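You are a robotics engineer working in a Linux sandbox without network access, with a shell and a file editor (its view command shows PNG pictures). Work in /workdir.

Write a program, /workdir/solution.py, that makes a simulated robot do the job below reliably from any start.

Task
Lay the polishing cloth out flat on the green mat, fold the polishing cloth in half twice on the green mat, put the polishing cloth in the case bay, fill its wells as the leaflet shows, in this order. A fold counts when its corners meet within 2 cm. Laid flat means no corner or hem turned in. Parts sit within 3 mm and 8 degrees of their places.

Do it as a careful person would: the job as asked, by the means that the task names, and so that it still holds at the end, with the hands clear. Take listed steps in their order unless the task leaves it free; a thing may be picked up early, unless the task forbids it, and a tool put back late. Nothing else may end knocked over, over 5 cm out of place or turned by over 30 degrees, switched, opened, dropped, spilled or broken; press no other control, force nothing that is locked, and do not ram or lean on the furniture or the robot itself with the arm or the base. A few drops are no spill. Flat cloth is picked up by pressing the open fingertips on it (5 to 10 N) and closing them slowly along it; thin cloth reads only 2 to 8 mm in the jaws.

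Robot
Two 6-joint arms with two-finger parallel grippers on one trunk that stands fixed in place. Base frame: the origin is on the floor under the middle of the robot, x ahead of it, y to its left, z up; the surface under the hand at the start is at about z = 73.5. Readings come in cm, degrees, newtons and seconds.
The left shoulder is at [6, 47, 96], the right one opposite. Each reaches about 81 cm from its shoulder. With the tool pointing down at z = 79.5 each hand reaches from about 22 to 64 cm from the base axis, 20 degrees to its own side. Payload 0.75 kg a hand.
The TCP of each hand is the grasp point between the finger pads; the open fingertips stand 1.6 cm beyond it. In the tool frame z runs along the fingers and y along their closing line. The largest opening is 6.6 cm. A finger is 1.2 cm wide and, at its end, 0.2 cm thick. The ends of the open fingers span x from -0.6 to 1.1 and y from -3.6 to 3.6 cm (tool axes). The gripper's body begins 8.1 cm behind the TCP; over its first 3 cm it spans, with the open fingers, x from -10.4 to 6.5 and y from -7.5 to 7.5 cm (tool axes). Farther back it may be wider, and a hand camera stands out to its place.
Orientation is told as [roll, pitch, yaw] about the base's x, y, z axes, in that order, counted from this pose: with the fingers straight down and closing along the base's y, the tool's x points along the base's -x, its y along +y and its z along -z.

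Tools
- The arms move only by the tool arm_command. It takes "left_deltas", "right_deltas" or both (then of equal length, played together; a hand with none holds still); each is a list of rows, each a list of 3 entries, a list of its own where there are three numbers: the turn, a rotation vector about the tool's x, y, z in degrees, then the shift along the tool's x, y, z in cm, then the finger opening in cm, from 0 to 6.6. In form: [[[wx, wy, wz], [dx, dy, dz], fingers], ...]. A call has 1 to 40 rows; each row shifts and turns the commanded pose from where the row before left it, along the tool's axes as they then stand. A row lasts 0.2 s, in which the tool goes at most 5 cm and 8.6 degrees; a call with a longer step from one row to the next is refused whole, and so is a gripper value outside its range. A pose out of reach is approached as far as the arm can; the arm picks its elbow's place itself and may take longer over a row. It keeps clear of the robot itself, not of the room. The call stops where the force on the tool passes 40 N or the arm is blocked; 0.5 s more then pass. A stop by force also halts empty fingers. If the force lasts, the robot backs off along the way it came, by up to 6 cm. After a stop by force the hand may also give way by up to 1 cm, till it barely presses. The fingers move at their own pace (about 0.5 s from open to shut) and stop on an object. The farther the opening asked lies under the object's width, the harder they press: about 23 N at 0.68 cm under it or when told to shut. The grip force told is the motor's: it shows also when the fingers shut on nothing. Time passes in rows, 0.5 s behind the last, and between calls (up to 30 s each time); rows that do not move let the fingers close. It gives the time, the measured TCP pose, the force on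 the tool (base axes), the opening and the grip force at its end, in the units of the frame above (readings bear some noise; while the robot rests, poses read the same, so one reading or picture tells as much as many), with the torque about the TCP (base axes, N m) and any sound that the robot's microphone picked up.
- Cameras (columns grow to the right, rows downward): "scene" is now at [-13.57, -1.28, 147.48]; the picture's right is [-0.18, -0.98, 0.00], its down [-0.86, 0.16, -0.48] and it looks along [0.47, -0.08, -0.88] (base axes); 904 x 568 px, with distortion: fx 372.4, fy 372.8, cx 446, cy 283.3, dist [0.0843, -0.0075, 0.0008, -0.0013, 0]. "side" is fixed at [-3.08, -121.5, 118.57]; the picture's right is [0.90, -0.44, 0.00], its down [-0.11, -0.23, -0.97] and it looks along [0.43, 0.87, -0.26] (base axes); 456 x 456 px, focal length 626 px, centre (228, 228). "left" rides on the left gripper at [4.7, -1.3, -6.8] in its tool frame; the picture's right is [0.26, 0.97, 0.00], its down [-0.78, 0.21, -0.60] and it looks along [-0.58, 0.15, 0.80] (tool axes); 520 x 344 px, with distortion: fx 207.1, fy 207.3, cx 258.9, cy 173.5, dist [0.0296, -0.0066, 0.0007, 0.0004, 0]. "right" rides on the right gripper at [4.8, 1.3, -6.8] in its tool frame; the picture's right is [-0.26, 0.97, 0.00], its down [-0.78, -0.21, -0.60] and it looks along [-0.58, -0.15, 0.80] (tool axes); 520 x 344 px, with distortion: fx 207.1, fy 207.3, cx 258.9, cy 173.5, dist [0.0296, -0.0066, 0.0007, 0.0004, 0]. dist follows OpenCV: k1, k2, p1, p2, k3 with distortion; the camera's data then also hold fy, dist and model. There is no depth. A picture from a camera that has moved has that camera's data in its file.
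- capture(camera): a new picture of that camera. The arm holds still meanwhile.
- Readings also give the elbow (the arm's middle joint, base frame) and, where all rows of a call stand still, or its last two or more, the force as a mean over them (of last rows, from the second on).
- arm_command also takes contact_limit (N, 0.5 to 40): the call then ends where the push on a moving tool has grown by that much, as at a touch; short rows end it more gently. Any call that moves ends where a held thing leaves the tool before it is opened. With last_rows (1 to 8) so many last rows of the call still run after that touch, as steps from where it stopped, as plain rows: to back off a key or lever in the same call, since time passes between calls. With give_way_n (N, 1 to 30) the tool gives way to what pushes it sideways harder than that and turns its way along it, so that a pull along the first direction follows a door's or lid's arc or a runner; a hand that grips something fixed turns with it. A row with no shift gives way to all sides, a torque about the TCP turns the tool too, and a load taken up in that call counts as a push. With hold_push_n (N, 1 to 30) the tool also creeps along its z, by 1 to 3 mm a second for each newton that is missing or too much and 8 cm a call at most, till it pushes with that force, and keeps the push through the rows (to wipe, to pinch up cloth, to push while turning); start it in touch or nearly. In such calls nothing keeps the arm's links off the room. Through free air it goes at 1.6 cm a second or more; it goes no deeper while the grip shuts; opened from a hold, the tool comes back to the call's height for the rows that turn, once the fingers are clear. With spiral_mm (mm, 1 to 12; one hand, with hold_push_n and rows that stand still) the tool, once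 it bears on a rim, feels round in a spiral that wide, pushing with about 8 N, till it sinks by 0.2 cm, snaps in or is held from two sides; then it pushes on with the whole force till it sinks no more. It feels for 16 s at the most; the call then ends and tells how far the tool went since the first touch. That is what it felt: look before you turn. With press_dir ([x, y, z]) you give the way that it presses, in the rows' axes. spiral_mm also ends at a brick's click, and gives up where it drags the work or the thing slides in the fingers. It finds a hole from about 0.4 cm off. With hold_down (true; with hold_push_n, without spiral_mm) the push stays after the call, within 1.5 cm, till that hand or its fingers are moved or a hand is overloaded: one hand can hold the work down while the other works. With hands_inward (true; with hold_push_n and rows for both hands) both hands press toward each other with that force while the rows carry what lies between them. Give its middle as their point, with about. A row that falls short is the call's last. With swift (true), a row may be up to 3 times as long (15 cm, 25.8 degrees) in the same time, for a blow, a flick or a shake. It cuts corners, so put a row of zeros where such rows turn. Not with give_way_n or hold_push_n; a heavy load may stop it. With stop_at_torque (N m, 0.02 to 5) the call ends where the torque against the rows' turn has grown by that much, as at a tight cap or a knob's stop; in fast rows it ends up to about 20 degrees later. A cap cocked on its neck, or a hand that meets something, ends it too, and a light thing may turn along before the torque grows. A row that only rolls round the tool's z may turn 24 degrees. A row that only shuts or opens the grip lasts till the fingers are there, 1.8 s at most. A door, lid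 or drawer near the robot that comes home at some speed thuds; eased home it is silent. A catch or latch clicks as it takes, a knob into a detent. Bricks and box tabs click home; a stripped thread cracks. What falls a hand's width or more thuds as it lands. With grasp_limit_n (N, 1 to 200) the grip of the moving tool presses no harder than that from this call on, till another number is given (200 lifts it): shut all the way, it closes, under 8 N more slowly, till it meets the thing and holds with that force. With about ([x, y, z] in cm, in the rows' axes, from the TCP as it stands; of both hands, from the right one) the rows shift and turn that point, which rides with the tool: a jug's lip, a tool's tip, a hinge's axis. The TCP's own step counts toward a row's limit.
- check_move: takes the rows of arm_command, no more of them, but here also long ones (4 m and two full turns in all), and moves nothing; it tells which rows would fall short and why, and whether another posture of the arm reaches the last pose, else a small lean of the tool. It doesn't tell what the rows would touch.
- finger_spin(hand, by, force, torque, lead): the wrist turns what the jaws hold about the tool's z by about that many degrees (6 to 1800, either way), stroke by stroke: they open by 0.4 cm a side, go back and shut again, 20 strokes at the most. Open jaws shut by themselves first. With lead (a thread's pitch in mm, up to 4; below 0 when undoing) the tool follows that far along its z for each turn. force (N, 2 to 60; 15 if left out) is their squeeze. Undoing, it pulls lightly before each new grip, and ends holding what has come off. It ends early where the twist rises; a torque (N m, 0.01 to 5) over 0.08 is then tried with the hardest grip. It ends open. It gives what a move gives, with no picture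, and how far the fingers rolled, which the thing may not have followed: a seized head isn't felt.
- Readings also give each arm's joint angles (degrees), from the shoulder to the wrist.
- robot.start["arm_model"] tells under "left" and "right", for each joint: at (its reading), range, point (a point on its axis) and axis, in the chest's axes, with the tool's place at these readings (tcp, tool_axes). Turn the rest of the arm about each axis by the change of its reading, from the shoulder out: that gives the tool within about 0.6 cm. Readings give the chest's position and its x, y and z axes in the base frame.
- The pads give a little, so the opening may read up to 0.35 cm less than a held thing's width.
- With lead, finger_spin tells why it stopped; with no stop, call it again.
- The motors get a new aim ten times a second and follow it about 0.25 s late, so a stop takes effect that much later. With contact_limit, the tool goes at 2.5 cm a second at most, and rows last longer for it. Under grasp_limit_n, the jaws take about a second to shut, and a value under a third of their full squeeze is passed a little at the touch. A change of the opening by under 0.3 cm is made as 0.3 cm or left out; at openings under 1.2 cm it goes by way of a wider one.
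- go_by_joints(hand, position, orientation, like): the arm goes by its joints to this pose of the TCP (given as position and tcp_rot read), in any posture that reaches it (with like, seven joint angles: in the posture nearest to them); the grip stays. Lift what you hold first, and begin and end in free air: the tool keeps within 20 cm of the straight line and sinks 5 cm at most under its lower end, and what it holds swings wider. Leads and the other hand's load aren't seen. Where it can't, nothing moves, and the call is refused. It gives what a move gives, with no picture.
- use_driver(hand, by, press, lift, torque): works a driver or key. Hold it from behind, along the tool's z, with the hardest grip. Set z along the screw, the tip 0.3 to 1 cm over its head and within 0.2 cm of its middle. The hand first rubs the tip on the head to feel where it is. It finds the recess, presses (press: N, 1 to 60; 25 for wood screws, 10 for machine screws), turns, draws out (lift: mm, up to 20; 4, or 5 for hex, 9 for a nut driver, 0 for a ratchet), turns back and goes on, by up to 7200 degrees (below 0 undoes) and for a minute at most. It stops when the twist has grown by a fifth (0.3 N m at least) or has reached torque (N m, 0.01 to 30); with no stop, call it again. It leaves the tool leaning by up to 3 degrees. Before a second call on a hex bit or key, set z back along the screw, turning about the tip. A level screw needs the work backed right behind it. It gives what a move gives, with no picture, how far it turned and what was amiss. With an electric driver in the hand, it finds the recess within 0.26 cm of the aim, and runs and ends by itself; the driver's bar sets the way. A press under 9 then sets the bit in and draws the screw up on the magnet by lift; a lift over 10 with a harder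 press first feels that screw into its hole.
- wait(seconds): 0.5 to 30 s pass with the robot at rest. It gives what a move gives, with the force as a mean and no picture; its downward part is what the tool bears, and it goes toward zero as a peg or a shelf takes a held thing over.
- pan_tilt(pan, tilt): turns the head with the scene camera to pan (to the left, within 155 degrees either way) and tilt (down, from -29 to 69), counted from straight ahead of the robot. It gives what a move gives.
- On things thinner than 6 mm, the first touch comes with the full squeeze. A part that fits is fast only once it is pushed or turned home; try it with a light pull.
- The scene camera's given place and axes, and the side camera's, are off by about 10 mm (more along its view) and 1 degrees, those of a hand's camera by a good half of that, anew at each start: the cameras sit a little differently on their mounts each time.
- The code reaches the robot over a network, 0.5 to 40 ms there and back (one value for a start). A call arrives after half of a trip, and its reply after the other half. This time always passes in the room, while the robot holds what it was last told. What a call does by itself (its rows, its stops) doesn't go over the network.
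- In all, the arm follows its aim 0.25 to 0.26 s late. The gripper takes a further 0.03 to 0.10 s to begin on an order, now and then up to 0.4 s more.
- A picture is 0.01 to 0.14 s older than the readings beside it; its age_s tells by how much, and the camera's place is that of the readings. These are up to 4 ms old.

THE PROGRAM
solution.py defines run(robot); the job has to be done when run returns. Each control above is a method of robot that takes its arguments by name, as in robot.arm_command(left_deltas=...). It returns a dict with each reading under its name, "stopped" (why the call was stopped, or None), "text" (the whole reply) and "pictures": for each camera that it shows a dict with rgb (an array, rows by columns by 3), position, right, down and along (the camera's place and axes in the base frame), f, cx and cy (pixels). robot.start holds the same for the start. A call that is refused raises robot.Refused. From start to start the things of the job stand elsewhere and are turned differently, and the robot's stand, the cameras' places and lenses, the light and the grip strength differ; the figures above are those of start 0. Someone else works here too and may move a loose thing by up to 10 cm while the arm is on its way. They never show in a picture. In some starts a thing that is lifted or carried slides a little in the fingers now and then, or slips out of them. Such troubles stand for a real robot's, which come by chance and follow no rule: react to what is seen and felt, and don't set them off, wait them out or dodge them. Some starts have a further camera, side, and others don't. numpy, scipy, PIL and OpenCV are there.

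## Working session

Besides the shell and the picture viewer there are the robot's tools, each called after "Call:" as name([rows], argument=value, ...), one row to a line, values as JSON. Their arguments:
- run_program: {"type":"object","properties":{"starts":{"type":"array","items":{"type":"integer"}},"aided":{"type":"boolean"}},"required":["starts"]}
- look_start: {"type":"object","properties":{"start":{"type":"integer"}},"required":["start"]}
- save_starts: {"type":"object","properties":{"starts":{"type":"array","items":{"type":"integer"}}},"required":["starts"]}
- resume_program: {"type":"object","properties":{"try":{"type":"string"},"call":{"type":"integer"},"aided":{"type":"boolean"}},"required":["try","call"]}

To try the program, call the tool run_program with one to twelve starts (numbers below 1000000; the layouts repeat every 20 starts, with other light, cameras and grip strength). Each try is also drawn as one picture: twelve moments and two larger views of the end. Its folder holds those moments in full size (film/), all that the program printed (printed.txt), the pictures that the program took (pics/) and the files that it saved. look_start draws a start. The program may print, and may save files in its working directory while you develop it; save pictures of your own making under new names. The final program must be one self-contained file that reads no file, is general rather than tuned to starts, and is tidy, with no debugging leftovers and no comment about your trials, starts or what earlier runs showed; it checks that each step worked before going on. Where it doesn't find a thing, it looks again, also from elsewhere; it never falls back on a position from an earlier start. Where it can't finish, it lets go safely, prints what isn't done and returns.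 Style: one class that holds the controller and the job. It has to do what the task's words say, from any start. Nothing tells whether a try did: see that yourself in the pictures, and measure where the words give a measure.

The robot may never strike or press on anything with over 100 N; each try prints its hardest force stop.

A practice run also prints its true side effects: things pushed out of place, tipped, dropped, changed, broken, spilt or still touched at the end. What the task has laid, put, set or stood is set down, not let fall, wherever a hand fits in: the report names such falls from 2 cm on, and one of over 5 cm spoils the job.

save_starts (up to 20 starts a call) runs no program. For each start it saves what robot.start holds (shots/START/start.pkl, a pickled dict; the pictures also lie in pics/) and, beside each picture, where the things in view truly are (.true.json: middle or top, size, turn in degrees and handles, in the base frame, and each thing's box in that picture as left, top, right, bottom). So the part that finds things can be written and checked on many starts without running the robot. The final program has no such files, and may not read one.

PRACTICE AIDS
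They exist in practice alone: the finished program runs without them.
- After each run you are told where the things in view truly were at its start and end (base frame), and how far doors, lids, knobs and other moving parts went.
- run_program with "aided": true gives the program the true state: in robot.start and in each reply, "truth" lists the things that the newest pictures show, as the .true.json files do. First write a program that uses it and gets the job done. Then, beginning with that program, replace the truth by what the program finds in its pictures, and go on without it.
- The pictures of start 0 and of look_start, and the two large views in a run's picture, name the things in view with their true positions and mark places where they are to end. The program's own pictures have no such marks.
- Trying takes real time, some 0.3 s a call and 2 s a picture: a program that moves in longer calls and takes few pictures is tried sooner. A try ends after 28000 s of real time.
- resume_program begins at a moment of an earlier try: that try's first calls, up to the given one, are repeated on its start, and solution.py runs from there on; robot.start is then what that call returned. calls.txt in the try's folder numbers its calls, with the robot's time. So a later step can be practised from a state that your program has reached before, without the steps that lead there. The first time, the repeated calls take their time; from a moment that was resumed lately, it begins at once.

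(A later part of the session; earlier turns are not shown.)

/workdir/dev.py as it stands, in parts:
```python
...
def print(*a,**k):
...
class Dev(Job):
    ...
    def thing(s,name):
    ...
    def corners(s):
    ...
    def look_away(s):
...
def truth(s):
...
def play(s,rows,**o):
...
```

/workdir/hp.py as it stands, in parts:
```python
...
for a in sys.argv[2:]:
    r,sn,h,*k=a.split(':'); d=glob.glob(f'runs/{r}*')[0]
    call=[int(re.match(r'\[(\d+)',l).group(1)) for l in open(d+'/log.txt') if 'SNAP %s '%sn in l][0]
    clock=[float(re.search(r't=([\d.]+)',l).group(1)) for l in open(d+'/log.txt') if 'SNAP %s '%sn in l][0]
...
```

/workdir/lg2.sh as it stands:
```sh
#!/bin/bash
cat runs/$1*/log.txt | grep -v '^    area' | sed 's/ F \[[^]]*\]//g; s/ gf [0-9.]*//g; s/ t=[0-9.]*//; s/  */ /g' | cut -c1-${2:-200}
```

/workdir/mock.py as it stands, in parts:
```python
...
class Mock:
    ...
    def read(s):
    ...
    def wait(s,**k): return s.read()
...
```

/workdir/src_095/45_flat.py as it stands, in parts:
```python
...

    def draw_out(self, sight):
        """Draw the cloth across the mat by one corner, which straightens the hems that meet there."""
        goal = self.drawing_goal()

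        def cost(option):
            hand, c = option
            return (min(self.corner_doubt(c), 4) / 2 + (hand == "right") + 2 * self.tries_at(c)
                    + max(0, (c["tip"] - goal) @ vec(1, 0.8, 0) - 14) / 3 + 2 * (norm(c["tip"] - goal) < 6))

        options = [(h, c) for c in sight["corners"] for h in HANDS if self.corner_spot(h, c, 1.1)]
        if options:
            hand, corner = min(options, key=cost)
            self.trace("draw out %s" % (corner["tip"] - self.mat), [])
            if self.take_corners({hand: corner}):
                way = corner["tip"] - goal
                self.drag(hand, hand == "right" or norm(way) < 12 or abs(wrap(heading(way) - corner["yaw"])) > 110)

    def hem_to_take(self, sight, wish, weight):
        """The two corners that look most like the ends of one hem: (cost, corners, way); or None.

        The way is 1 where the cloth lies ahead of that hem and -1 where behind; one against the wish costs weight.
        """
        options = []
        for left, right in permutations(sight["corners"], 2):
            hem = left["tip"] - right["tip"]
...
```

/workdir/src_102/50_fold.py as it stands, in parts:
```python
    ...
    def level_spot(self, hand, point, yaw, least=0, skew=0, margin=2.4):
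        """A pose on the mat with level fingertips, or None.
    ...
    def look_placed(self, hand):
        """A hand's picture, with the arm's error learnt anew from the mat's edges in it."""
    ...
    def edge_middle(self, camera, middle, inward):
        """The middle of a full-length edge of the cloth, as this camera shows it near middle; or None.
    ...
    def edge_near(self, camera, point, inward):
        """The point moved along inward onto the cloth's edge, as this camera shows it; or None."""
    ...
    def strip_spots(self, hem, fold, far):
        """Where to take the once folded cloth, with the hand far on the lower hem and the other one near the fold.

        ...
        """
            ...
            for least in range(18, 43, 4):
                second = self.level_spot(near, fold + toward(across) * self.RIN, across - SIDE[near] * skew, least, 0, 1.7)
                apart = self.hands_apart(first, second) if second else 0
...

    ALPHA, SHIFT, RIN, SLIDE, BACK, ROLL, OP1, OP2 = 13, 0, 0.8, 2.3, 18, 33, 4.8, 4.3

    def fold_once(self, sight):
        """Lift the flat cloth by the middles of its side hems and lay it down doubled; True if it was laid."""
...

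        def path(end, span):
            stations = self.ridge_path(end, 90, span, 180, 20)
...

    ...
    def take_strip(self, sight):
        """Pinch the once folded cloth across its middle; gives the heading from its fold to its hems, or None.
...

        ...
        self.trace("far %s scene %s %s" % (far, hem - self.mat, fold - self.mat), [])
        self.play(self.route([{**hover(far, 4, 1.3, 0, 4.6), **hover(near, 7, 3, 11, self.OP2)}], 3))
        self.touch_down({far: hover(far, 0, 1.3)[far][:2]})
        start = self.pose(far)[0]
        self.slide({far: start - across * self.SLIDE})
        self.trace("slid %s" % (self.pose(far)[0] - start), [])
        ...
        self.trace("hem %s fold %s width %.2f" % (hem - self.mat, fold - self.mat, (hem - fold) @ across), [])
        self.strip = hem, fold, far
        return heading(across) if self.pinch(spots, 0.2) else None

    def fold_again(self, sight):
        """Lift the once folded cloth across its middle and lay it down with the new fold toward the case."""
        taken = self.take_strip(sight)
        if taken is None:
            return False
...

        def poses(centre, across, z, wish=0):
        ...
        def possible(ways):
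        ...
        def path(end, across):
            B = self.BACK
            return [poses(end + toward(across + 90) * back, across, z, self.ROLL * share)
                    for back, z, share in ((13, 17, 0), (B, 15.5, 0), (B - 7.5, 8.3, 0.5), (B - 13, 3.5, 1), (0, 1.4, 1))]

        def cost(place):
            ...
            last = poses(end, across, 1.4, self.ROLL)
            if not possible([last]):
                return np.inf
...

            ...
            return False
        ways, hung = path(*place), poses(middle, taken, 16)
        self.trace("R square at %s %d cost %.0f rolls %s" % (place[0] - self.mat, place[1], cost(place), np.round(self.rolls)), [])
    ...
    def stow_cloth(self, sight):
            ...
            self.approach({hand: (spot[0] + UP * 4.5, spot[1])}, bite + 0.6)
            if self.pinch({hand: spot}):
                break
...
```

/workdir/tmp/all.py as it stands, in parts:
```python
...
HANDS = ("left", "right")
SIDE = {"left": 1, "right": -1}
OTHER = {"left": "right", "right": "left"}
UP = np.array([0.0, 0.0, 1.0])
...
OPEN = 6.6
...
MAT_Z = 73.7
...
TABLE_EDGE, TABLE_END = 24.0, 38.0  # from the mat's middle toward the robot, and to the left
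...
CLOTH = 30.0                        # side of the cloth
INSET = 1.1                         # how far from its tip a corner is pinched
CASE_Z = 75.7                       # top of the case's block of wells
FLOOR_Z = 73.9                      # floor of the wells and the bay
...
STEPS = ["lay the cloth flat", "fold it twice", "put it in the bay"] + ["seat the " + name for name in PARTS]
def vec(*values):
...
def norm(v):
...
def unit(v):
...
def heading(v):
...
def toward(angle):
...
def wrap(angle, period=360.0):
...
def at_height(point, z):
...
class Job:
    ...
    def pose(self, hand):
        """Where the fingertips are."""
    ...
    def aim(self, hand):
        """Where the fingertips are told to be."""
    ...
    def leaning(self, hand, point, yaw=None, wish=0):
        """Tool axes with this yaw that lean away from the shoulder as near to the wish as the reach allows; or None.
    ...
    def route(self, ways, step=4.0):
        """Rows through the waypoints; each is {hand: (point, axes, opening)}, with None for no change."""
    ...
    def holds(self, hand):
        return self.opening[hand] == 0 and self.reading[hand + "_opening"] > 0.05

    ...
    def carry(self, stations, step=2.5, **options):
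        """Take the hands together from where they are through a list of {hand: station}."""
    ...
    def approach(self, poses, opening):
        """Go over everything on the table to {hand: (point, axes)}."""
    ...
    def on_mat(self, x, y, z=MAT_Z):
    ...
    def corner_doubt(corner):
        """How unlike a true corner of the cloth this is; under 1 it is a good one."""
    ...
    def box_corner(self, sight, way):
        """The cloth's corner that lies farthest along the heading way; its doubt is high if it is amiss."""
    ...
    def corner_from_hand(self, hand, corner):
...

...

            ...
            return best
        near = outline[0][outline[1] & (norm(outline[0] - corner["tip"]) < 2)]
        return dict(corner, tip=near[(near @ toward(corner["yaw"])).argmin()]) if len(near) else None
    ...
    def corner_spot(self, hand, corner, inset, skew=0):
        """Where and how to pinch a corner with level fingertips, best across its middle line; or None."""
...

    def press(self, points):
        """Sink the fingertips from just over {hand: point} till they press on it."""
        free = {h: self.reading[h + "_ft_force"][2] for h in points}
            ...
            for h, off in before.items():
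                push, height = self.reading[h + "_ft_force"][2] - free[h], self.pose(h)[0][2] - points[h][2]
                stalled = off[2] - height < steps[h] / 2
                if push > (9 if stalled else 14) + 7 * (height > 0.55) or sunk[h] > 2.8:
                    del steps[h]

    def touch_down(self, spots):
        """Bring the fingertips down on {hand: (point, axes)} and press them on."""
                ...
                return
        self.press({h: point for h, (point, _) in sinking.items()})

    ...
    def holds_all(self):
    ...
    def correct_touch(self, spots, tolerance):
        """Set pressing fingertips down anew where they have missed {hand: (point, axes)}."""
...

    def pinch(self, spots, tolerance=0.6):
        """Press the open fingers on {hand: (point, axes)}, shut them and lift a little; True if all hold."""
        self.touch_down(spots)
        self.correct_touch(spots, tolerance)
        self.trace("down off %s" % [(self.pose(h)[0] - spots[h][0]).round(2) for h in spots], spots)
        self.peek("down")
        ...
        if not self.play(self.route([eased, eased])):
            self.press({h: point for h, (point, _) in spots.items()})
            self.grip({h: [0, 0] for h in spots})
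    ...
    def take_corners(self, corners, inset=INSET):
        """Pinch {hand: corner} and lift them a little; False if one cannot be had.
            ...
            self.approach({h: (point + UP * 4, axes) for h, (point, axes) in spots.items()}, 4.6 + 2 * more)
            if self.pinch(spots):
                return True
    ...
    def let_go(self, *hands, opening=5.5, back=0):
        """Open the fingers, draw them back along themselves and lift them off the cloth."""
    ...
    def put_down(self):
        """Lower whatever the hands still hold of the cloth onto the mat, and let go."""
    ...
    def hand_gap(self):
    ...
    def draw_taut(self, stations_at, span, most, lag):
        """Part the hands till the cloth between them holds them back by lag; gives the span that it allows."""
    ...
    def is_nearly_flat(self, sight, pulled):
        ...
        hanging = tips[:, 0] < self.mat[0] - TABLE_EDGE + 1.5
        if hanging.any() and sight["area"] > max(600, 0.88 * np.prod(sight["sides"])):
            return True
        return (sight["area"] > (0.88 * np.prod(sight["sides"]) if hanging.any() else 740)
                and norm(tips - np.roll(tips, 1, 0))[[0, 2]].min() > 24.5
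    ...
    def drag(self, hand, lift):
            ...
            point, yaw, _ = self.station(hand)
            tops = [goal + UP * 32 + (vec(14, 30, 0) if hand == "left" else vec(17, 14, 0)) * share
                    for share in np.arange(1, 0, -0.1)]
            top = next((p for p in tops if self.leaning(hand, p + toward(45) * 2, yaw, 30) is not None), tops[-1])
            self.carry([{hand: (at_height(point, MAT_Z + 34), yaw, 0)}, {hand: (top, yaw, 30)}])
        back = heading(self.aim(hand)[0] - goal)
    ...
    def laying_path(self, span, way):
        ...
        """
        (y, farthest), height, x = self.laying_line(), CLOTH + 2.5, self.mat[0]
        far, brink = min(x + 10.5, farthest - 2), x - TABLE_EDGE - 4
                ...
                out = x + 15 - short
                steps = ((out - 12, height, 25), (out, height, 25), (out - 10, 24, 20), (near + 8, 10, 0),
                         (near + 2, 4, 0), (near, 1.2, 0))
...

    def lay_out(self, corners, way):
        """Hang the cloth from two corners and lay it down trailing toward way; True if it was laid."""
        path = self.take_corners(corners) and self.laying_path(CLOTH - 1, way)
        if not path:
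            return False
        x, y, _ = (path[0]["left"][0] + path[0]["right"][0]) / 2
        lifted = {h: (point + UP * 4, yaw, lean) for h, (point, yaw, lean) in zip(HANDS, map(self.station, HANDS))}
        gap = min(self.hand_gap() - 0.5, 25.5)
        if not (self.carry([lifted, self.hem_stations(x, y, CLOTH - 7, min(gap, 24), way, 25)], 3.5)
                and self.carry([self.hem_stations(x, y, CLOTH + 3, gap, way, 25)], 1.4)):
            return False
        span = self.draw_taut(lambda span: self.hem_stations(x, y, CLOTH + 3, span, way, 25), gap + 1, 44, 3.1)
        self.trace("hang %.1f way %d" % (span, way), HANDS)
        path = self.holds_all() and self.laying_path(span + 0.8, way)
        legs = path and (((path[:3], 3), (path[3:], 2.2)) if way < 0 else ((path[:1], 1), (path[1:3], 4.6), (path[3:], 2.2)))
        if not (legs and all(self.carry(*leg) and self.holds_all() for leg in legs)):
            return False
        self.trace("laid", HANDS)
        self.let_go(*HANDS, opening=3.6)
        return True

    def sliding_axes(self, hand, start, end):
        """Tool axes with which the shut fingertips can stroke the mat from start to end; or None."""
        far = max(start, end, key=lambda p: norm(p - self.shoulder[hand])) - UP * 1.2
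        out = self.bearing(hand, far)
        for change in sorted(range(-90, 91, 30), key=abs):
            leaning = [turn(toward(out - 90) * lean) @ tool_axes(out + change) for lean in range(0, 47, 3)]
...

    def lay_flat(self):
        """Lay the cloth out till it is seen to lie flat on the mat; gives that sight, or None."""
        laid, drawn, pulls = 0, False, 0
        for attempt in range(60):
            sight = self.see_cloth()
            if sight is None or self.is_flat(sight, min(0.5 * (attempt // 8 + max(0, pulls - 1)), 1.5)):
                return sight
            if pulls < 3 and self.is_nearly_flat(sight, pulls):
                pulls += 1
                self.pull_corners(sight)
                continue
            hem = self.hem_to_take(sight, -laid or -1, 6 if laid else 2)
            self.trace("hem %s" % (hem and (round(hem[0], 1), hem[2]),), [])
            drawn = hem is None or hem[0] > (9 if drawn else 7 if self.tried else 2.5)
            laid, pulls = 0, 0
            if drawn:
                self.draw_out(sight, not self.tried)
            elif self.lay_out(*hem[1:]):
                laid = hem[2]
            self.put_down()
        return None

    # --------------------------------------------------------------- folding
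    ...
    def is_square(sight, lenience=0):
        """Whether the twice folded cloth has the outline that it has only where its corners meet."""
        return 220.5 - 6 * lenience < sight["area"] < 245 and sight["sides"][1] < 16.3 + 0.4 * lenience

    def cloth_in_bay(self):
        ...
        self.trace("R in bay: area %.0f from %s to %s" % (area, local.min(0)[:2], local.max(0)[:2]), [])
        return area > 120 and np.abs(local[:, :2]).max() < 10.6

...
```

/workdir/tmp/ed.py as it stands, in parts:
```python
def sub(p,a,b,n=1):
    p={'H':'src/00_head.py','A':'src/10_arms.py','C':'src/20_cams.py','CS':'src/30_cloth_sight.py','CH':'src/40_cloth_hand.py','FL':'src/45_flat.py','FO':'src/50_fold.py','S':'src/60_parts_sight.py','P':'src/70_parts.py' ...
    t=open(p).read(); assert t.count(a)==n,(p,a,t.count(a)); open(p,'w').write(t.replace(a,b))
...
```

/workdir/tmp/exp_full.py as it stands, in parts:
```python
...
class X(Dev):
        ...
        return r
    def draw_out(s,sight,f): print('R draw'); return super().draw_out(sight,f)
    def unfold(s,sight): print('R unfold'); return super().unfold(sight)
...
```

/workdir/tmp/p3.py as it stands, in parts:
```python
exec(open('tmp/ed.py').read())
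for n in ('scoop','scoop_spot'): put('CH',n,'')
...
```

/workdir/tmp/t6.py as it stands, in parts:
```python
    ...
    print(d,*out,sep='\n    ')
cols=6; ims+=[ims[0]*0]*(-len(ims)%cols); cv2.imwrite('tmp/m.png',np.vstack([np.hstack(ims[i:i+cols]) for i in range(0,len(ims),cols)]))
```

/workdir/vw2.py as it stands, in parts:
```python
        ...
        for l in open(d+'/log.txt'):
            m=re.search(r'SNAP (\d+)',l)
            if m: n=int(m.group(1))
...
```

```bash
cd /workdir && cat > tmp/t7.py <<'E'
# before/after views of lays of one kind: python3 tmp/t7.py B 102 ...
import sys,glob,re,cv2,numpy as np
ims=[]
for r in sys.argv[2:]:
  for d in sorted(glob.glob(f'runs/{r}*')):
    n=None; cost=None
    for l in open(d+'/log.txt'):
        m=re.search(r'SNAP (\d+)',l)
        if m: n=int(m.group(1))
        m=re.search(r'hem \((?:np.float64\()?([\d.]+)',l)
        if m: cost=m.group(1)
        m=re.search(r'hang ([\d.]+).*?op ([\d.]+).*op ([\d.]+)',l)
        if m: hang=m.groups()
        if l.startswith('R %s@'%sys.argv[1]) and 26<float(hang[0])<31.5:
            for k in (n,n+1):
                im=cv2.imread(d+'/top_%02d.png'%k)
                if im is None: im=ims[-1]*0
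                else: im=cv2.resize(im[30:400,170:540],(235,235),interpolation=cv2.INTER_AREA)
                cv2.putText(im,'%s %d %s'%(d[-3:],k,cost if k==n else ' '.join(hang)),(3,12),0,.42,(0,255,255)); ims.append(im)
cols=8; ims+=[ims[0]*0]*(-len(ims)%cols); cv2.imwrite('tmp/m.png',np.vstack([np.hstack(ims[i:i+cols]) for i in range(0,len(ims),cols)])); print(len(ims))
E
python3 tmp/t7.py B 102
```

```text
40[ WARN:0@0.216] global loadsave.cpp:275 findDecoder imread_('runs/102_start513/top_20.png'): can't open/read file: check file path/integrity
```

View /workdir/tmp/m.png

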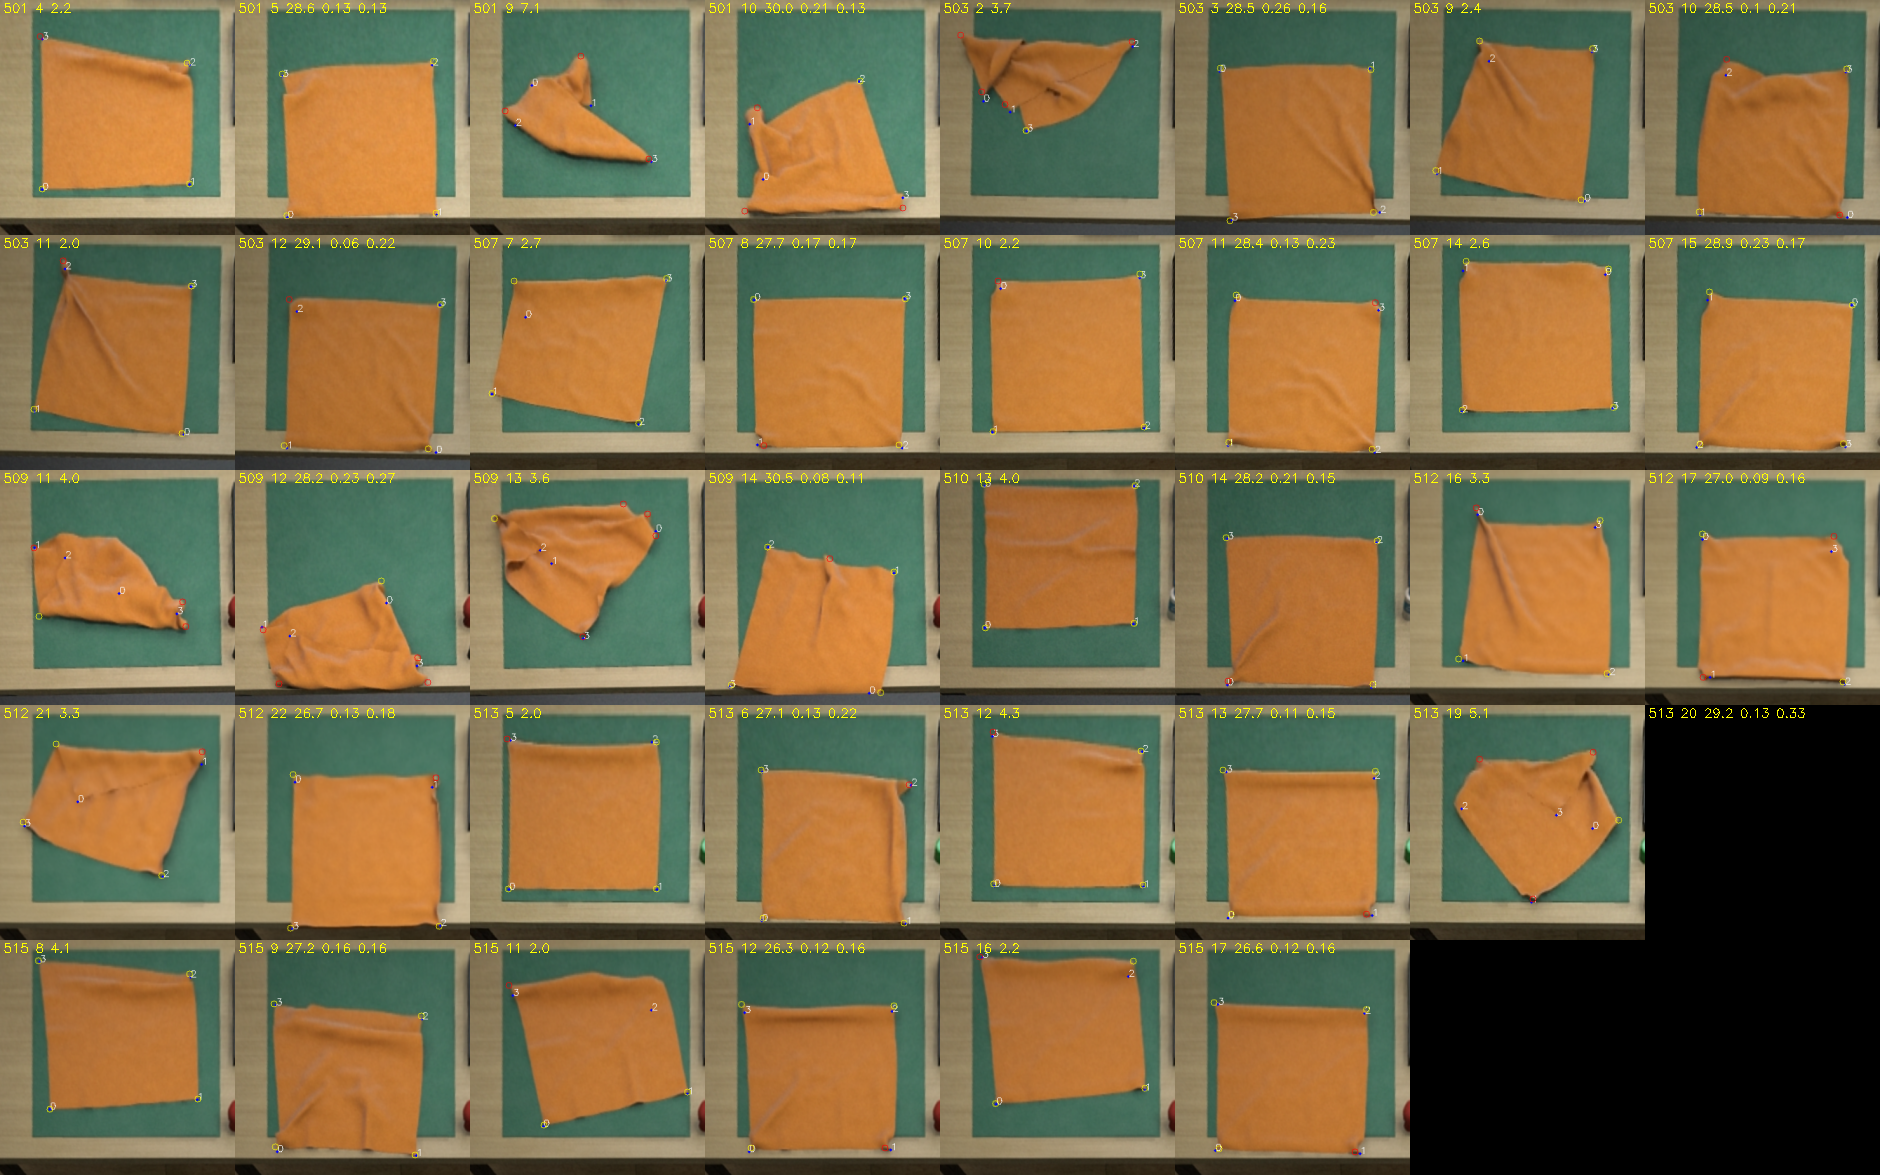

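```bash
cd /workdir && grep -h 'in bay' runs/102*/log.txt runs/096*/log.txt | cut -c1-120; grep -h -E 'hang .* way 1' runs/102*/log.txt | sed 's/ F \[[^]]*\]//g; s/ gf [0-9.]*//g; s/ t=[0-9.]*//; s/  */ /g' | cut -c1-200 | head -22
```

```text
[243] R in bay: area 219 from [ -8.37 -10.97] to [9.18 6.85] t=286.9
[172] R in bay: area 7 from [-11.01  -3.24] to [-9.08  1.12] t=220.6
[182] R in bay: area 7 from [-11.01  -3.21] to [-9.08  1.08] t=228.9
[192] R in bay: area 7 from [-11.01  -3.19] to [-9.08  1.11] t=237.3
[239] R in bay: area 205 from [-8.95 -9.95] to [7.57 7.83] t=310.9
[321] in bay: area 260 from [-9.82 -8.01] to [ 8.34 11.  ] t=424.1
[231] in bay: area 264 from [-8.59 -9.9 ] to [8.47 7.52] t=302.0
[333] in bay: area 237 from [-6.95 -8.43] to [8.71 9.15] t=420.7
[308] in bay: area 240 from [-6.98 -8.62] to [10.97  9.23] t=405.8
[389] in bay: area 227 from [ -8.77 -10.25] to [8.34 8.19] t=504.6
[362] in bay: area 237 from [-8.41 -8.18] to [7.67 9.52] t=470.4
[145] hang 28.6 way 1 | l at [ 0.2 14. 32.3] lag [0.3 2. 0.7] yaw -46 lean 24 op 0.13 | r at [ -0.6 -14.9 32.1] lag [ 1.1 -1.2 0.9] yaw 46 lean 48 op 0.13
[257] hang 30.0 way 1 | l at [-0.1 15.1 32.6] lag [0.6 1.7 0.4] yaw -47 lean 25 op 0.21 | r at [ -0.5 -15.1 30.9] lag [ 1. -1.6 2.1] yaw 46 lean 47 op 0.13
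[103] hang 28.5 way 1 | l at [ 2.4 14.2 32.4] lag [0.6 1.9 0.6] yaw -46 lean 24 op 0.26 | r at [ 2.4 -14.6 32. ] lag [ 0.6 -1.4 1. ] yaw -4 lean 28 op 0.16
[253] hang 32.5 way 1 | l at [ 2.3 16.2 32.6] lag [0.7 1.8 0.4] yaw -46 lean 24 op 0.25 | r at [ 2.4 -16.6 32. ] lag [ 0.6 -1.5 1. ] yaw 46 lean 26 op 0.13
[336] hang 28.5 way 1 | l at [ 2.3 14. 32.2] lag [0.7 2. 0.8] yaw -47 lean 24 op 0.1 | r at [ 1.9 -14.8 33.1] lag [ 1.1 -1.3 -0.1] yaw 46 lean 29 op 0.21
[418] hang 29.1 way 1 | l at [ 2. 14.6 32.6] lag [1. 1.8 0.4] yaw -47 lean 25 op 0.06 | r at [ 1.9 -14.8 32.7] lag [ 1.1 -1.6 0.3] yaw 46 lean 29 op 0.22
[236] hang 39.4 way 1 | l at [-2.2 17.5 32.2] lag [0.2 1.5 0.8] yaw -46 lean 24 op 0.22 | r at [ -3.1 -22.2 31.9] lag [ 1.1 -1.7 1.1] yaw 46 lean 40 op 0.22
[246] hang 27.7 way 1 | l at [ 2. 14. 32.3] lag [1. 1.7 0.7] yaw -46 lean 36 op 0.17 | r at [ 2.2 -14. 32.9] lag [ 0.8 -1.7 0.1] yaw 46 lean 24 op 0.17
[336] hang 28.4 way 1 | l at [ 2.3 14.3 31.9] lag [0.7 1.7 1.1] yaw -46 lean 36 op 0.13 | r at [ 2.3 -14.4 33. ] lag [ 0.7 -1.7 -0. ] yaw 66 lean 25 op 0.23
[463] hang 28.9 way 1 | l at [ 1.9 14.6 32.1] lag [1.1 1.8 0.9] yaw -47 lean 36 op 0.23 | r at [ 2.2 -14.6 32.1] lag [ 0.8 -1.8 0.9] yaw 46 lean 24 op 0.17
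[275] hang 28.2 way 1 | l at [ 2. 16.6 32.8] lag [1. 1.8 0.2] yaw -46 lean 25 op 0.23 | r at [ 1.8 -11.9 31.8] lag [ 1.2 -1.8 1.2] yaw 47 lean 32 op 0.27
[400] hang 30.5 way 1 | l at [ 2.3 17.5 32.3] lag [0.7 1.9 0.7] yaw -46 lean 25 op 0.08 | r at [ 1.3 -13.3 32.6] lag [ 1.7 -1.4 0.4] yaw -93 lean 29 op 0.11
[309] hang 28.2 way 1 | l at [ 2.3 13.9 32.6] lag [0.7 2.1 0.4] yaw -47 lean 25 op 0.21 | r at [ 1.5 -14.6 32.9] lag [ 1.5 -1.4 0.1] yaw 47 lean 35 op 0.15
[364] hang 19.6 way 1 | l at [ 2.2 8.8 32.2] lag [0.8 2. 0.8] yaw -47 lean 24 op 0.22 | r at [ 1.6 -11. 31.5] lag [ 1.4 -1.4 1.5] yaw 86 lean 50 op 0.2
[430] hang 27.0 way 1 | l at [ 2.2 12.6 32.4] lag [0.8 1.9 0.6] yaw -47 lean 25 op 0.09 | r at [ 1.8 -14.7 32.1] lag [ 1.2 -1.4 0.9] yaw 46 lean 45 op 0.16
[570] hang 26.7 way 1 | l at [ 2.2 12.4 32.4] lag [0.8 2.2 0.6] yaw -47 lean 25 op 0.13 | r at [ 1.6 -14.6 31.8] lag [ 1.4 -1.5 1.2] yaw 46 lean 44 op 0.18
[183] hang 27.1 way 1 | l at [ 2.4 13.4 32. ] lag [0.6 2. 1. ] yaw -47 lean 24 op 0.13 | r at [ 1.7 -14. 31.4] lag [ 1.3 -1.4 1.6] yaw 46 lean 44 op 0.22
[341] hang 27.7 way 1 | l at [ 2.3 13.8 32.4] lag [0.7 1.9 0.6] yaw -46 lean 25 op 0.11 | r at [ 1.7 -14.2 32.2] lag [ 1.3 -1.5 0.8] yaw 46 lean 45 op 0.15
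[520] hang 29.2 way 1 | l at [ 2.7 14.7 32.4] lag [0.3 1.6 0.6] yaw 118 lean 24 op 0.13 | r at [ 2. -14.8 32.1] lag [ 1. -1.5 0.9] yaw 56 lean 44 op 0.33
[215] hang 27.2 way 1 | l at [ 2.5 15.9 32. ] lag [0.5 1.8 1. ] yaw -46 lean 24 op 0.16 | r at [ 2. -11.5 31.7] lag [ 1. -1.4 1.3] yaw 46 lean 48 op 0.16
[303] hang 26.3 way 1 | l at [ 2.6 15.4 32.1] lag [0.4 2. 0.9] yaw -47 lean 24 op 0.12 | r at [ 1.7 -11.3 31.9] lag [ 1.3 -1.3 1.1] yaw 46 lean 48 op 0.16
[449] hang 26.6 way 1 | l at [ 2.4 15.8 32. ] lag [0.6 1.6 1. ] yaw -46 lean 24 op 0.12 | r at [ 1.3 -11.1 31.8] lag [ 1.7 -1.5 1.2] yaw 46 lean 48 op 0.16
```

```bash
cd /workdir && cat > tmp/e1.py <<'E'
exec(open('tmp/ed.py').read())
sub('A','_opening"] > 0.05','_opening"] > 0.015')
sub('CH','''    def press(self, points):
        """Sink the fingertips from just over {hand: point} till they press on it."""''','''    def press(self, points, force):
        """Sink the fingertips from just over {hand: point} till they press on it and read force, friction included."""''')
sub('CH','''                push, height = self.reading[h + "_ft_force"][2] - free[h], self.pose(h)[0][2] - points[h][2]
                stalled = off[2] - height < steps[h] / 2
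                if push > (9 if stalled else 14) + 7 * (height > 0.55) or sunk[h] > 2.8:
                    del steps[h]''','''                read, height = self.reading[h + "_ft_force"][2], self.pose(h)[0][2] - points[h][2]
                stalled = off[2] - height < steps[h] / 2
                if read > max(force, free[h] + (9 if stalled else 14) + 7 * (height > 0.55)) or sunk[h] > 3.2:
                    del steps[h]''')
sub('CH','def touch_down(self, spots):','def touch_down(self, spots, force=11):')
sub('CH','self.press({h: point for h, (point, _) in sinking.items()})','self.press({h: point for h, (point, _) in sinking.items()}, force)')
sub('CH','def pinch(self, spots, tolerance=0.6):','def pinch(self, spots, force, tolerance=0.6):')
sub('CH','''        self.touch_down(spots)
        self.correct_touch(spots, tolerance)
''','''        self.touch_down(spots, force)
        self.correct_touch(spots, tolerance)
        light = {h: point for h, (point, _) in spots.items() if self.reading[h + "_ft_force"][2] < force - 1}
        self.press(light, force, 0)
''')
sub('CH','def press(self, points, force):','def press(self, points, force, rise=9):')
sub('CH','''free[h] + (9 if stalled else 14) + 7 * (height > 0.55))''','''free[h] + rise * (1 + 0.55 * (not stalled) + 0.8 * (height > 0.55)))''')
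sub('CH','''till they press on it and read force, friction included."""''','''till the force has risen and reads force, friction included."""''')
sub('CH','self.press({h: point for h, (point, _) in spots.items()})','self.press({h: point for h, (point, _) in spots.items()}, force)')
sub('CH','if self.pinch(spots):','if self.pinch(spots, 12.5):')
sub('CS','norm(outline[0] - corner["tip"]) < 2)]','norm(outline[0] - corner["tip"]) < 3.5)]')
# laying
sub('FL','max(600, 0.88 * np.prod(sight["sides"]))','max(600, 0.74 * np.prod(sight["sides"]))')
sub('FL','(sight["area"] > (0.88 * np.prod(sight["sides"]) if hanging.any() else 740)','(sight["area"] > (0.85 * np.prod(sight["sides"]) if hanging.any() else 740)')
sub('FL','''            tops = [goal + UP * 32 + (vec(14, 30, 0) if hand == "left" else vec(17, 14, 0)) * share
                    for share in np.arange(1, 0, -0.1)]''','''            run = self.on_mat(11, TABLE_END - 3) - goal if hand == "left" else vec(17, 14, 0)
            tops = [goal + UP * 36 + run * share for share in np.arange(1, 0, -0.1)]''')
sub('FL','at_height(point, MAT_Z + 34)','at_height(point, MAT_Z + 36)')
put('FL','draw_out','''
    def draw_out(self, sight):
        """Draw the cloth across the mat by one corner, which straightens the hems that meet there.

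        Best is a corner that points at the goal from afar, since the rest then stays behind and opens out.
        """
        goal = self.drawing_goal()

        def must_lift(hand, corner):
            way = corner["tip"] - goal
            return hand == "right" or norm(way) < 12 or abs(wrap(heading(way) - corner["yaw"])) > 110

        def cost(option):
            hand, c = option
            place = 5 if must_lift(hand, c) else max(0, (c["tip"] - goal) @ vec(1, 0.8, 0) - 14) / 6
            return min(self.corner_doubt(c), 4) + (hand == "right") + 3 * self.tries_at(c) + place

        options = [(h, c) for c in sight["corners"] for h in HANDS if self.corner_spot(h, c, INSET)]
        if options:
            hand, corner = min(options, key=cost)
            self.trace("draw out %s" % (corner["tip"] - self.mat), [])
            if self.take_corners({hand: corner}):
                self.drag(hand, must_lift(hand, corner))
''')
sub('FL','(y, farthest), height, x = self.laying_line(), CLOTH + 2.5, self.mat[0]','(y, farthest), height, x = self.laying_line(), CLOTH + 4 + 1.5 * way, self.mat[0]')
sub('FL','(out - 10, 24, 20)','(out - 10, 26, 20)')
put('FL','lay_out','''
    def lay_out(self, corners, way):
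        """Hang the cloth from two corners and lay it down trailing toward way; gives the way it was laid, or 0.

        Where they prove not to be the ends of a hem, it is drawn over the table's edge to bare true corners.
        """
        path = self.take_corners(corners) and self.laying_path(CLOTH - 1, way)
        if not path:
            return 0
        x, y, height = (path[0]["left"][0] + path[0]["right"][0]) / 2 - UP * (MAT_Z - 0.5)
        lifted = {h: (point + UP * 4, yaw, lean) for h, (point, yaw, lean) in zip(HANDS, map(self.station, HANDS))}
        gap = min(self.hand_gap() - 0.5, 25.5)
        if not (self.carry([lifted, self.hem_stations(x, y, CLOTH - 7, min(gap, 24), way, 25)], 3.5)
                and self.carry([self.hem_stations(x, y, height, gap, way, 25)], 1.4)):
            return 0
        span = self.draw_taut(lambda span: self.hem_stations(x, y, height, span, way, 25), gap + 1, 44, 3.45 + 0.35 * way)
        self.trace("hang %.1f way %d" % (span, way), HANDS)
        way = way if 25 < span < 31.5 else -1
        path = self.holds_all() and self.laying_path(span + 0.8, way)
        legs = path and (((path[:3], 3), (path[3:], 2.2)) if way < 0 else ((path[:1], 1), (path[1:3], 4.6), (path[3:], 2.2)))
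        if not (legs and all(self.carry(*leg) and self.holds_all() for leg in legs)):
            return 0
        self.trace("laid", HANDS)
        self.let_go(*HANDS, opening=3.6)
        return way
''')
put('FL','lay_flat','''
    def lay_flat(self):
        """Lay the cloth out till it is seen to lie flat on the mat; gives that sight, or None."""
        laid, pulls = 0, 0
        for attempt in range(60):
            sight = self.see_cloth()
            if sight is None or self.is_flat(sight, min(0.5 * (attempt // 8 + max(0, pulls - 1)), 1.5)):
                return sight
            if pulls < 3 and self.is_nearly_flat(sight, pulls):
                pulls += 1
                self.pull_corners(sight)
                continue
            hem = self.hem_to_take(sight, -laid or -1, 6 if laid else 2)
            self.trace("hem %s" % (hem and (round(hem[0], 1), hem[2]),), [])
            laid, pulls = 0, 0
            if hem and hem[0] < (13 if self.tried else 2.5):
                laid = self.lay_out(*hem[1:])
            else:
                self.draw_out(sight)
            self.put_down()
        return None
''')
# folding
sub('FO','''    ALPHA, SHIFT, RIN, SLIDE, BACK, ROLL, OP1, OP2 = 13, 0, 0.8, 2.3, 18, 33, 4.8, 4.3

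''','')
sub('FO','toward(across) * self.RIN','toward(across) * 0.8')
t=open('src/50_fold.py').read()
a=t.index('    def fold_once(self, sight):'); b=t.index('        def path(end, span):')
t=t[:a]+'''    def take_sides(self, sight):
        """Pinch the flat cloth at the middles of its side hems; True if both hold."""
        middles = {h: (self.box_corner(sight, 45 * SIDE[h])["tip"] + self.box_corner(sight, 135 * SIDE[h])["tip"]) / 2
                   for h in HANDS}
        inward = {h: unit(middles[OTHER[h]] - middles[h]) for h in HANDS}
        for force in (15, 17):
            self.approach({h: (p + UP * 14, self.leaning(h, p + UP * 14, heading(inward[h]))) for h, p in middles.items()}, OPEN)
            spots = {}
            for h in middles:
                middle = self.edge_middle(self.look_placed(h), middles[h], inward[h])
                middle = middles[h] if middle is None else middle
                spots[h] = self.level_spot(h, middle + inward[h] * 1.2, heading(inward[h]) - 13, 0, 30)
                self.grip_turn[h] = 0
            if None in spots.values():
                return False
            self.approach({h: (point + UP * 4, axes) for h, (point, axes) in spots.items()}, 4.8)
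            if self.pinch(spots, force):
                return True
            middles = {h: middles[h] for h in HANDS if not self.holds(h)}
        return False

    def fold_once(self, sight):
        """Lift the flat cloth by the middles of its side hems and lay it down doubled; True if it was laid."""
        if not self.take_sides(sight):
            return False
        left, right = (self.pose(h)[0] for h in HANDS)
        span, centre, across = self.hand_gap(), (left + right) / 2, left - right

'''+t[b:]
open('src/50_fold.py','w').write(t)
sub('FO','self.OP2','4.3',2)
sub('FO','self.SLIDE','2.3')
sub('FO','''        self.strip = hem, fold, far
        return heading(across) if self.pinch(spots, 0.2) else None
''','''        return heading(across) if self.pinch(spots, 13, 0.2) else None

    def take_square(self, sight):
        """Pinch the twice folded cloth at both ends of its last fold; gives that fold's heading, or None."""
        ends = [self.box_corner(sight, self.fold_heading + way)["tip"] for way in (45, -45)]
        across = unit(ends[0] - ends[1])
        inward = np.cross(UP, across)
        ends = [ends[0] - across * 1.3 + inward * 0.7, ends[1] + across * 0.4 + inward * 0.7]
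        far = min(HANDS, key=lambda h: self.strip_spots(*ends, h)[0])
        spots = self.strip_spots(*ends, far)[1]
        if spots is None:
            return None
        self.approach({h: (point + UP * 7 - across * 2, axes) for h, (point, axes) in spots.items()}, OPEN)
        edge = self.edge_near(self.look_placed(far), sum(ends) / 2 - inward * 0.7, inward)
        self.look_placed(OTHER[far])
        if edge is not None:
            spots = self.strip_spots(*(end + edge + inward * 0.7 - sum(ends) / 2 for end in ends), far)[1] or spots
        self.approach({h: (point + UP * 4.5, axes) for h, (point, axes) in spots.items()}, 2.6)
        return heading(across) if self.pinch(spots, 15) else None
''')
sub('FO','''        """Lift the once folded cloth across its middle and lay it down with the new fold toward the case."""
        taken = self.take_strip(sight)
''','''        """Hang the cloth up by its second fold, made anew or already there, and lay it with that fold toward the case."""
        taken = self.take_strip(sight) if self.is_strip(sight) else self.take_square(sight)
''')
sub('FO','''            B = self.BACK
''','')
sub('FO','((13, 17, 0), (B, 15.5, 0), (B - 7.5, 8.3, 0.5), (B - 13, 3.5, 1), (0, 1.4, 1))','((13, 18.5, 0), (18, 16.5, 0), (10.5, 8.3, 0.5), (5, 3.5, 1), (0, 1.4, 1))')
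sub('FO','self.ROLL','ROLL',3)
sub('FO','poses(middle, taken, 16)','poses(middle, taken, 17.5)')
sub('FO','if not possible([last]):','if not possible([last]) or self.level_spot("right", end + toward(across + 90) * 1.5, across, 0, 10) is None:')
sub('FO','''            if self.pinch({hand: spot}):''','''            if self.pinch({hand: spot}, 15):''')
sub('H','''CASE_Z = 75.7 ''','''ROLL = 33                           # how far the hands tip over as they lay the second fold down
CASE_Z = 75.7 ''')
sub('J','''        return 220.5 - 6 * lenience < sight["area"] < 245 and''','''        return 212 - 4 * lenience < sight["area"] < 245 and''')
sub('J','return area > 120 and np.abs(local[:, :2]).max() < 10.6','return area > 120 and np.percentile(np.abs(local[:, :2]).max(1), 90) < 10.4')
E
python3 tmp/e1.py && cat > tmp/exp_re.py <<'E'
import sys; sys.path.insert(0,'/workdir')
from dev import *
from dev import print
import traceback
exec(open('/workdir/tmp/exp_full.py').read().split('def run')[0].split('import traceback')[1])
class Y(X):
    LIMIT=520
    def draw_out(s,sight): print('R draw'); return Dev.draw_out(s,sight)
    def lay_out(s,c,way): r=Dev.lay_out(s,c,way); print('R',('AB'[int(r>0)] if r else 'AB'[int(way>0)]+'-fail')+'@%.0f%s'%(s.robot.clock,'(b)' if r and r!=way else '')); return r
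    def see_cloth(s):
        if s.robot.clock>s.LIMIT and len(s.done)<1: raise RuntimeError('time')
        s.sight=Dev.see_cloth(s); return s.sight
    def hanging(s,tag):
        c=truth(s)
        if c is None: return 0
        c=c[np.argsort(c[:,2])]; lo,hi=[p[np.argsort(p[:,1])] for p in (c[:2],c[2:])]
        d=np.r_[norm(lo-hi),norm(lo[0]-lo[1])]
        print('HANG',tag,'right left bottom',d.round(1),'z',(lo[:,2]-MAT_Z).round(1),'dx',(lo-hi)[:,0].round(1),'foot',s.thing('polishing cloth').get('foot_top_z'))
        return d[:2].min()
    def trace(s,tag,hands):
        super().trace(tag,hands)
        if tag.startswith('hang ') and tag.endswith('way 1') and 25<float(tag.split()[1])<31.5 and s.holds_all():
            if s.hanging('first')<28.9:
                s.reading=s.robot.wait(seconds=5); s.hanging('waited')
                a={h:s.aim(h) for h in HANDS}
                s.play(s.route([{h:(p+vec(dx,0,dz),R,None) for h,(p,R) in a.items()} for dx,dz in ((-4,0),(0,0),(-4,0),(0,0),(-4,0),(0,0),(0,4.5),(0,0),(0,4.5),(0,0),(0,4.5),(0,0))],4.9))
                s.reading=s.robot.wait(seconds=3); s.hanging('shaken')
    def do_cloth(s):
        for count in range(3):
            s.done=[]; sight=s.lay_flat()
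            s.done,s.fold_heading=[STEPS[0]],-90
            sight=s.attempt(s.fold_once,sight)
            if s.is_strip(sight): break
        else: return False
        for _ in range(2):
            if s.is_strip(sight): sight=s.attempt(s.fold_again,sight)
        for _ in range(3):
            if sight['area']<300 and s.robot.clock<s.LIMIT: sight=s.attempt(s.fold_again,sight)
        if sight['area']<300:
            s.attempt(s.stow_cloth,sight); s.cloth_in_bay()
        return False
def run(robot):
    s=Dev(robot); s.__class__=Y
    try: s.work()
    except Exception: print(traceback.format_exc())
    finally: s.held=None; s.look_away()
E
cp tmp/exp_re.py solution.py && START=120 python3 mock.py 102_start500 0,1,2,3,4,5,6,6,6,6,6; grep -E '^R |HANG' tmp/mock/log.txt | cut -c1-100 | head -30
```

```text
5 calls; 19 lines
Traceback (most recent call last):
  File "<string>", line 44, in run
  File "/workdir/tmp/all.py", line 2005, in work
    if not self.do_cloth():
           ~~~~~~~~~~~~~^^
  File "<string>", line 30, in do_cloth
  File "/workdir/tmp/all.py", line 1239, in lay_flat
    sight = self.see_cloth()
  File "<string>", line 12, in see_cloth
AttributeError: 'function' object has no attribute 'see_cloth'
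```

```bash
cd /workdir && sed -i 's/Dev\.draw_out(s,/super(X,s).draw_out(/; s/Dev\.lay_out(s,/super(X,s).lay_out(/; s/Dev\.see_cloth(s)/super(X,s).see_cloth()/' tmp/exp_re.py && cp tmp/exp_re.py solution.py && START=120 python3 mock.py 102_start500 0,1,2,3,4,5,6,6,6,6,6; grep -E '^R |HANG' tmp/mock/log.txt | cut -c1-100 | head -30; START=120 python3 mock.py 102_start512 14,15,16,17,18,19,20,3,4,5,5,5; grep -E '^R |HANG' tmp/mock/log.txt | cut -c1-100 | head -30
```

```text
311 calls; 127 lines
no traceback
R draw
R A@51
R pull
R pull
R flat True a856 lnrf [29.4 29.1 29.3 29.5] diag [40.7 42.2] z [0.1 0.1 0.3 0.5] top 0.6 over -1.4 #
R fold_once True a441 [15.  30.1] t=139
R fold1 top-lower left [0.1 0.2 0.2] right [ 0.3 -0.6  0.7] hem [-3.4  0.1  0.3] sides [15.  30.1] #
R fold_again True a228 [15.4 15.5] t=177
R square along [ 0.2 -0.4  0.1  0.1] out [ 0.5 -0.1 -0.2 -0.2] z [0.5 0.3 0.1 0.7] SPREAD 0.88 #6
R fold_again True a228 [15.4 15.5] t=201
R square along [ 0.2 -0.4  0.1  0.1] out [ 0.5 -0.1 -0.2 -0.2] z [0.5 0.3 0.1 0.7] SPREAD 0.88 #7
R fold_again True a228 [15.4 15.5] t=225
R square along [ 0.2 -0.4  0.1  0.1] out [ 0.5 -0.1 -0.2 -0.2] z [0.5 0.3 0.1 0.7] SPREAD 0.88 #8
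R fold_again True a228 [15.4 15.5] t=249
R square along [ 0.2 -0.4  0.1  0.1] out [ 0.5 -0.1 -0.2 -0.2] z [0.5 0.3 0.1 0.7] SPREAD 0.88 #9
R stow_cloth True a228 [15.4 15.5] t=271
R bay False [-7.7 41.6] z [ 0.3  0.1 -0.1  0.5] SPREAD 0.88
466 calls; 159 lines
no traceback
HANG first right left bottom [27.5 22.6 10.7] z [0.1 0.1] dx [-13.1  17.6] foot None
HANG waited right left bottom [27.5 22.6 10.7] z [0.1 0.1] dx [-13.1  17.6] foot None
HANG shaken right left bottom [27.5 22.6 10.7] z [0.1 0.1] dx [-13.1  17.6] foot None
R B@38
R pull
HANG first right left bottom [29.1 28.8 37. ] z [0.1 0.1] dx [ 29.  -28.7] foot None
HANG waited right left bottom [29.1 28.8 37. ] z [0.1 0.1] dx [ 29.  -28.7] foot None
HANG shaken right left bottom [29.1 28.8 37. ] z [0.1 0.1] dx [ 29.  -28.7] foot None
R B@115
R pull
R pull
HANG first right left bottom [27.6 28.7 37.1] z [0.1 0.1] dx [ 27.5 -28.6] foot None
HANG waited right left bottom [27.6 28.7 37.1] z [0.1 0.1] dx [ 27.5 -28.6] foot None
HANG shaken right left bottom [27.6 28.7 37.1] z [0.1 0.1] dx [ 27.5 -28.6] foot None
R B@234
R A@261
R flat True a864 lnrf [29.5 29.1 29.1 29.4] diag [41.4 41.4] z [0.2 0.1 0.2 0.6] top 1.2 over -0.6 #
R fold_once True a443 [15.2 30.4] t=289
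R fold1 top-lower left [0.  0.6 0.3] right [0.3 0.  0.4] hem [-3.6 -1.8  0.3] sides [15.2 30.4] #8
R fold_again True a239 [15.8 15.9] t=327
R square along [ 0.4 -0.1 -0.  -0.3] out [ 0.4 -0.6 -0.3  0.6] z [0.5 0.3 0.1 0.7] SPREAD 1.27 #9
R fold_again True a239 [15.8 15.9] t=351
R square along [ 0.3  0.1  0.1 -0.4] out [ 0.5 -0.6 -0.3  0.5] z [0.5 0.3 0.1 0.7] SPREAD 1.27 #10
R fold_again True a239 [15.8 15.9] t=375
R square along [ 0.3  0.1  0.1 -0.4] out [ 0.5 -0.6 -0.3  0.5] z [0.5 0.3 0.1 0.7] SPREAD 1.27 #11
R fold_again True a239 [15.8 15.9] t=399
R square along [ 0.3  0.1  0.1 -0.4] out [ 0.5 -0.6 -0.3  0.5] z [0.5 0.3 0.1 0.7] SPREAD 1.27 #12
R stow_cloth False a239 [15.8 15.9] t=402
R bay False [-11.5  45.3] z [ 0.3  0.1 -0.1  0.5] SPREAD 1.27
```

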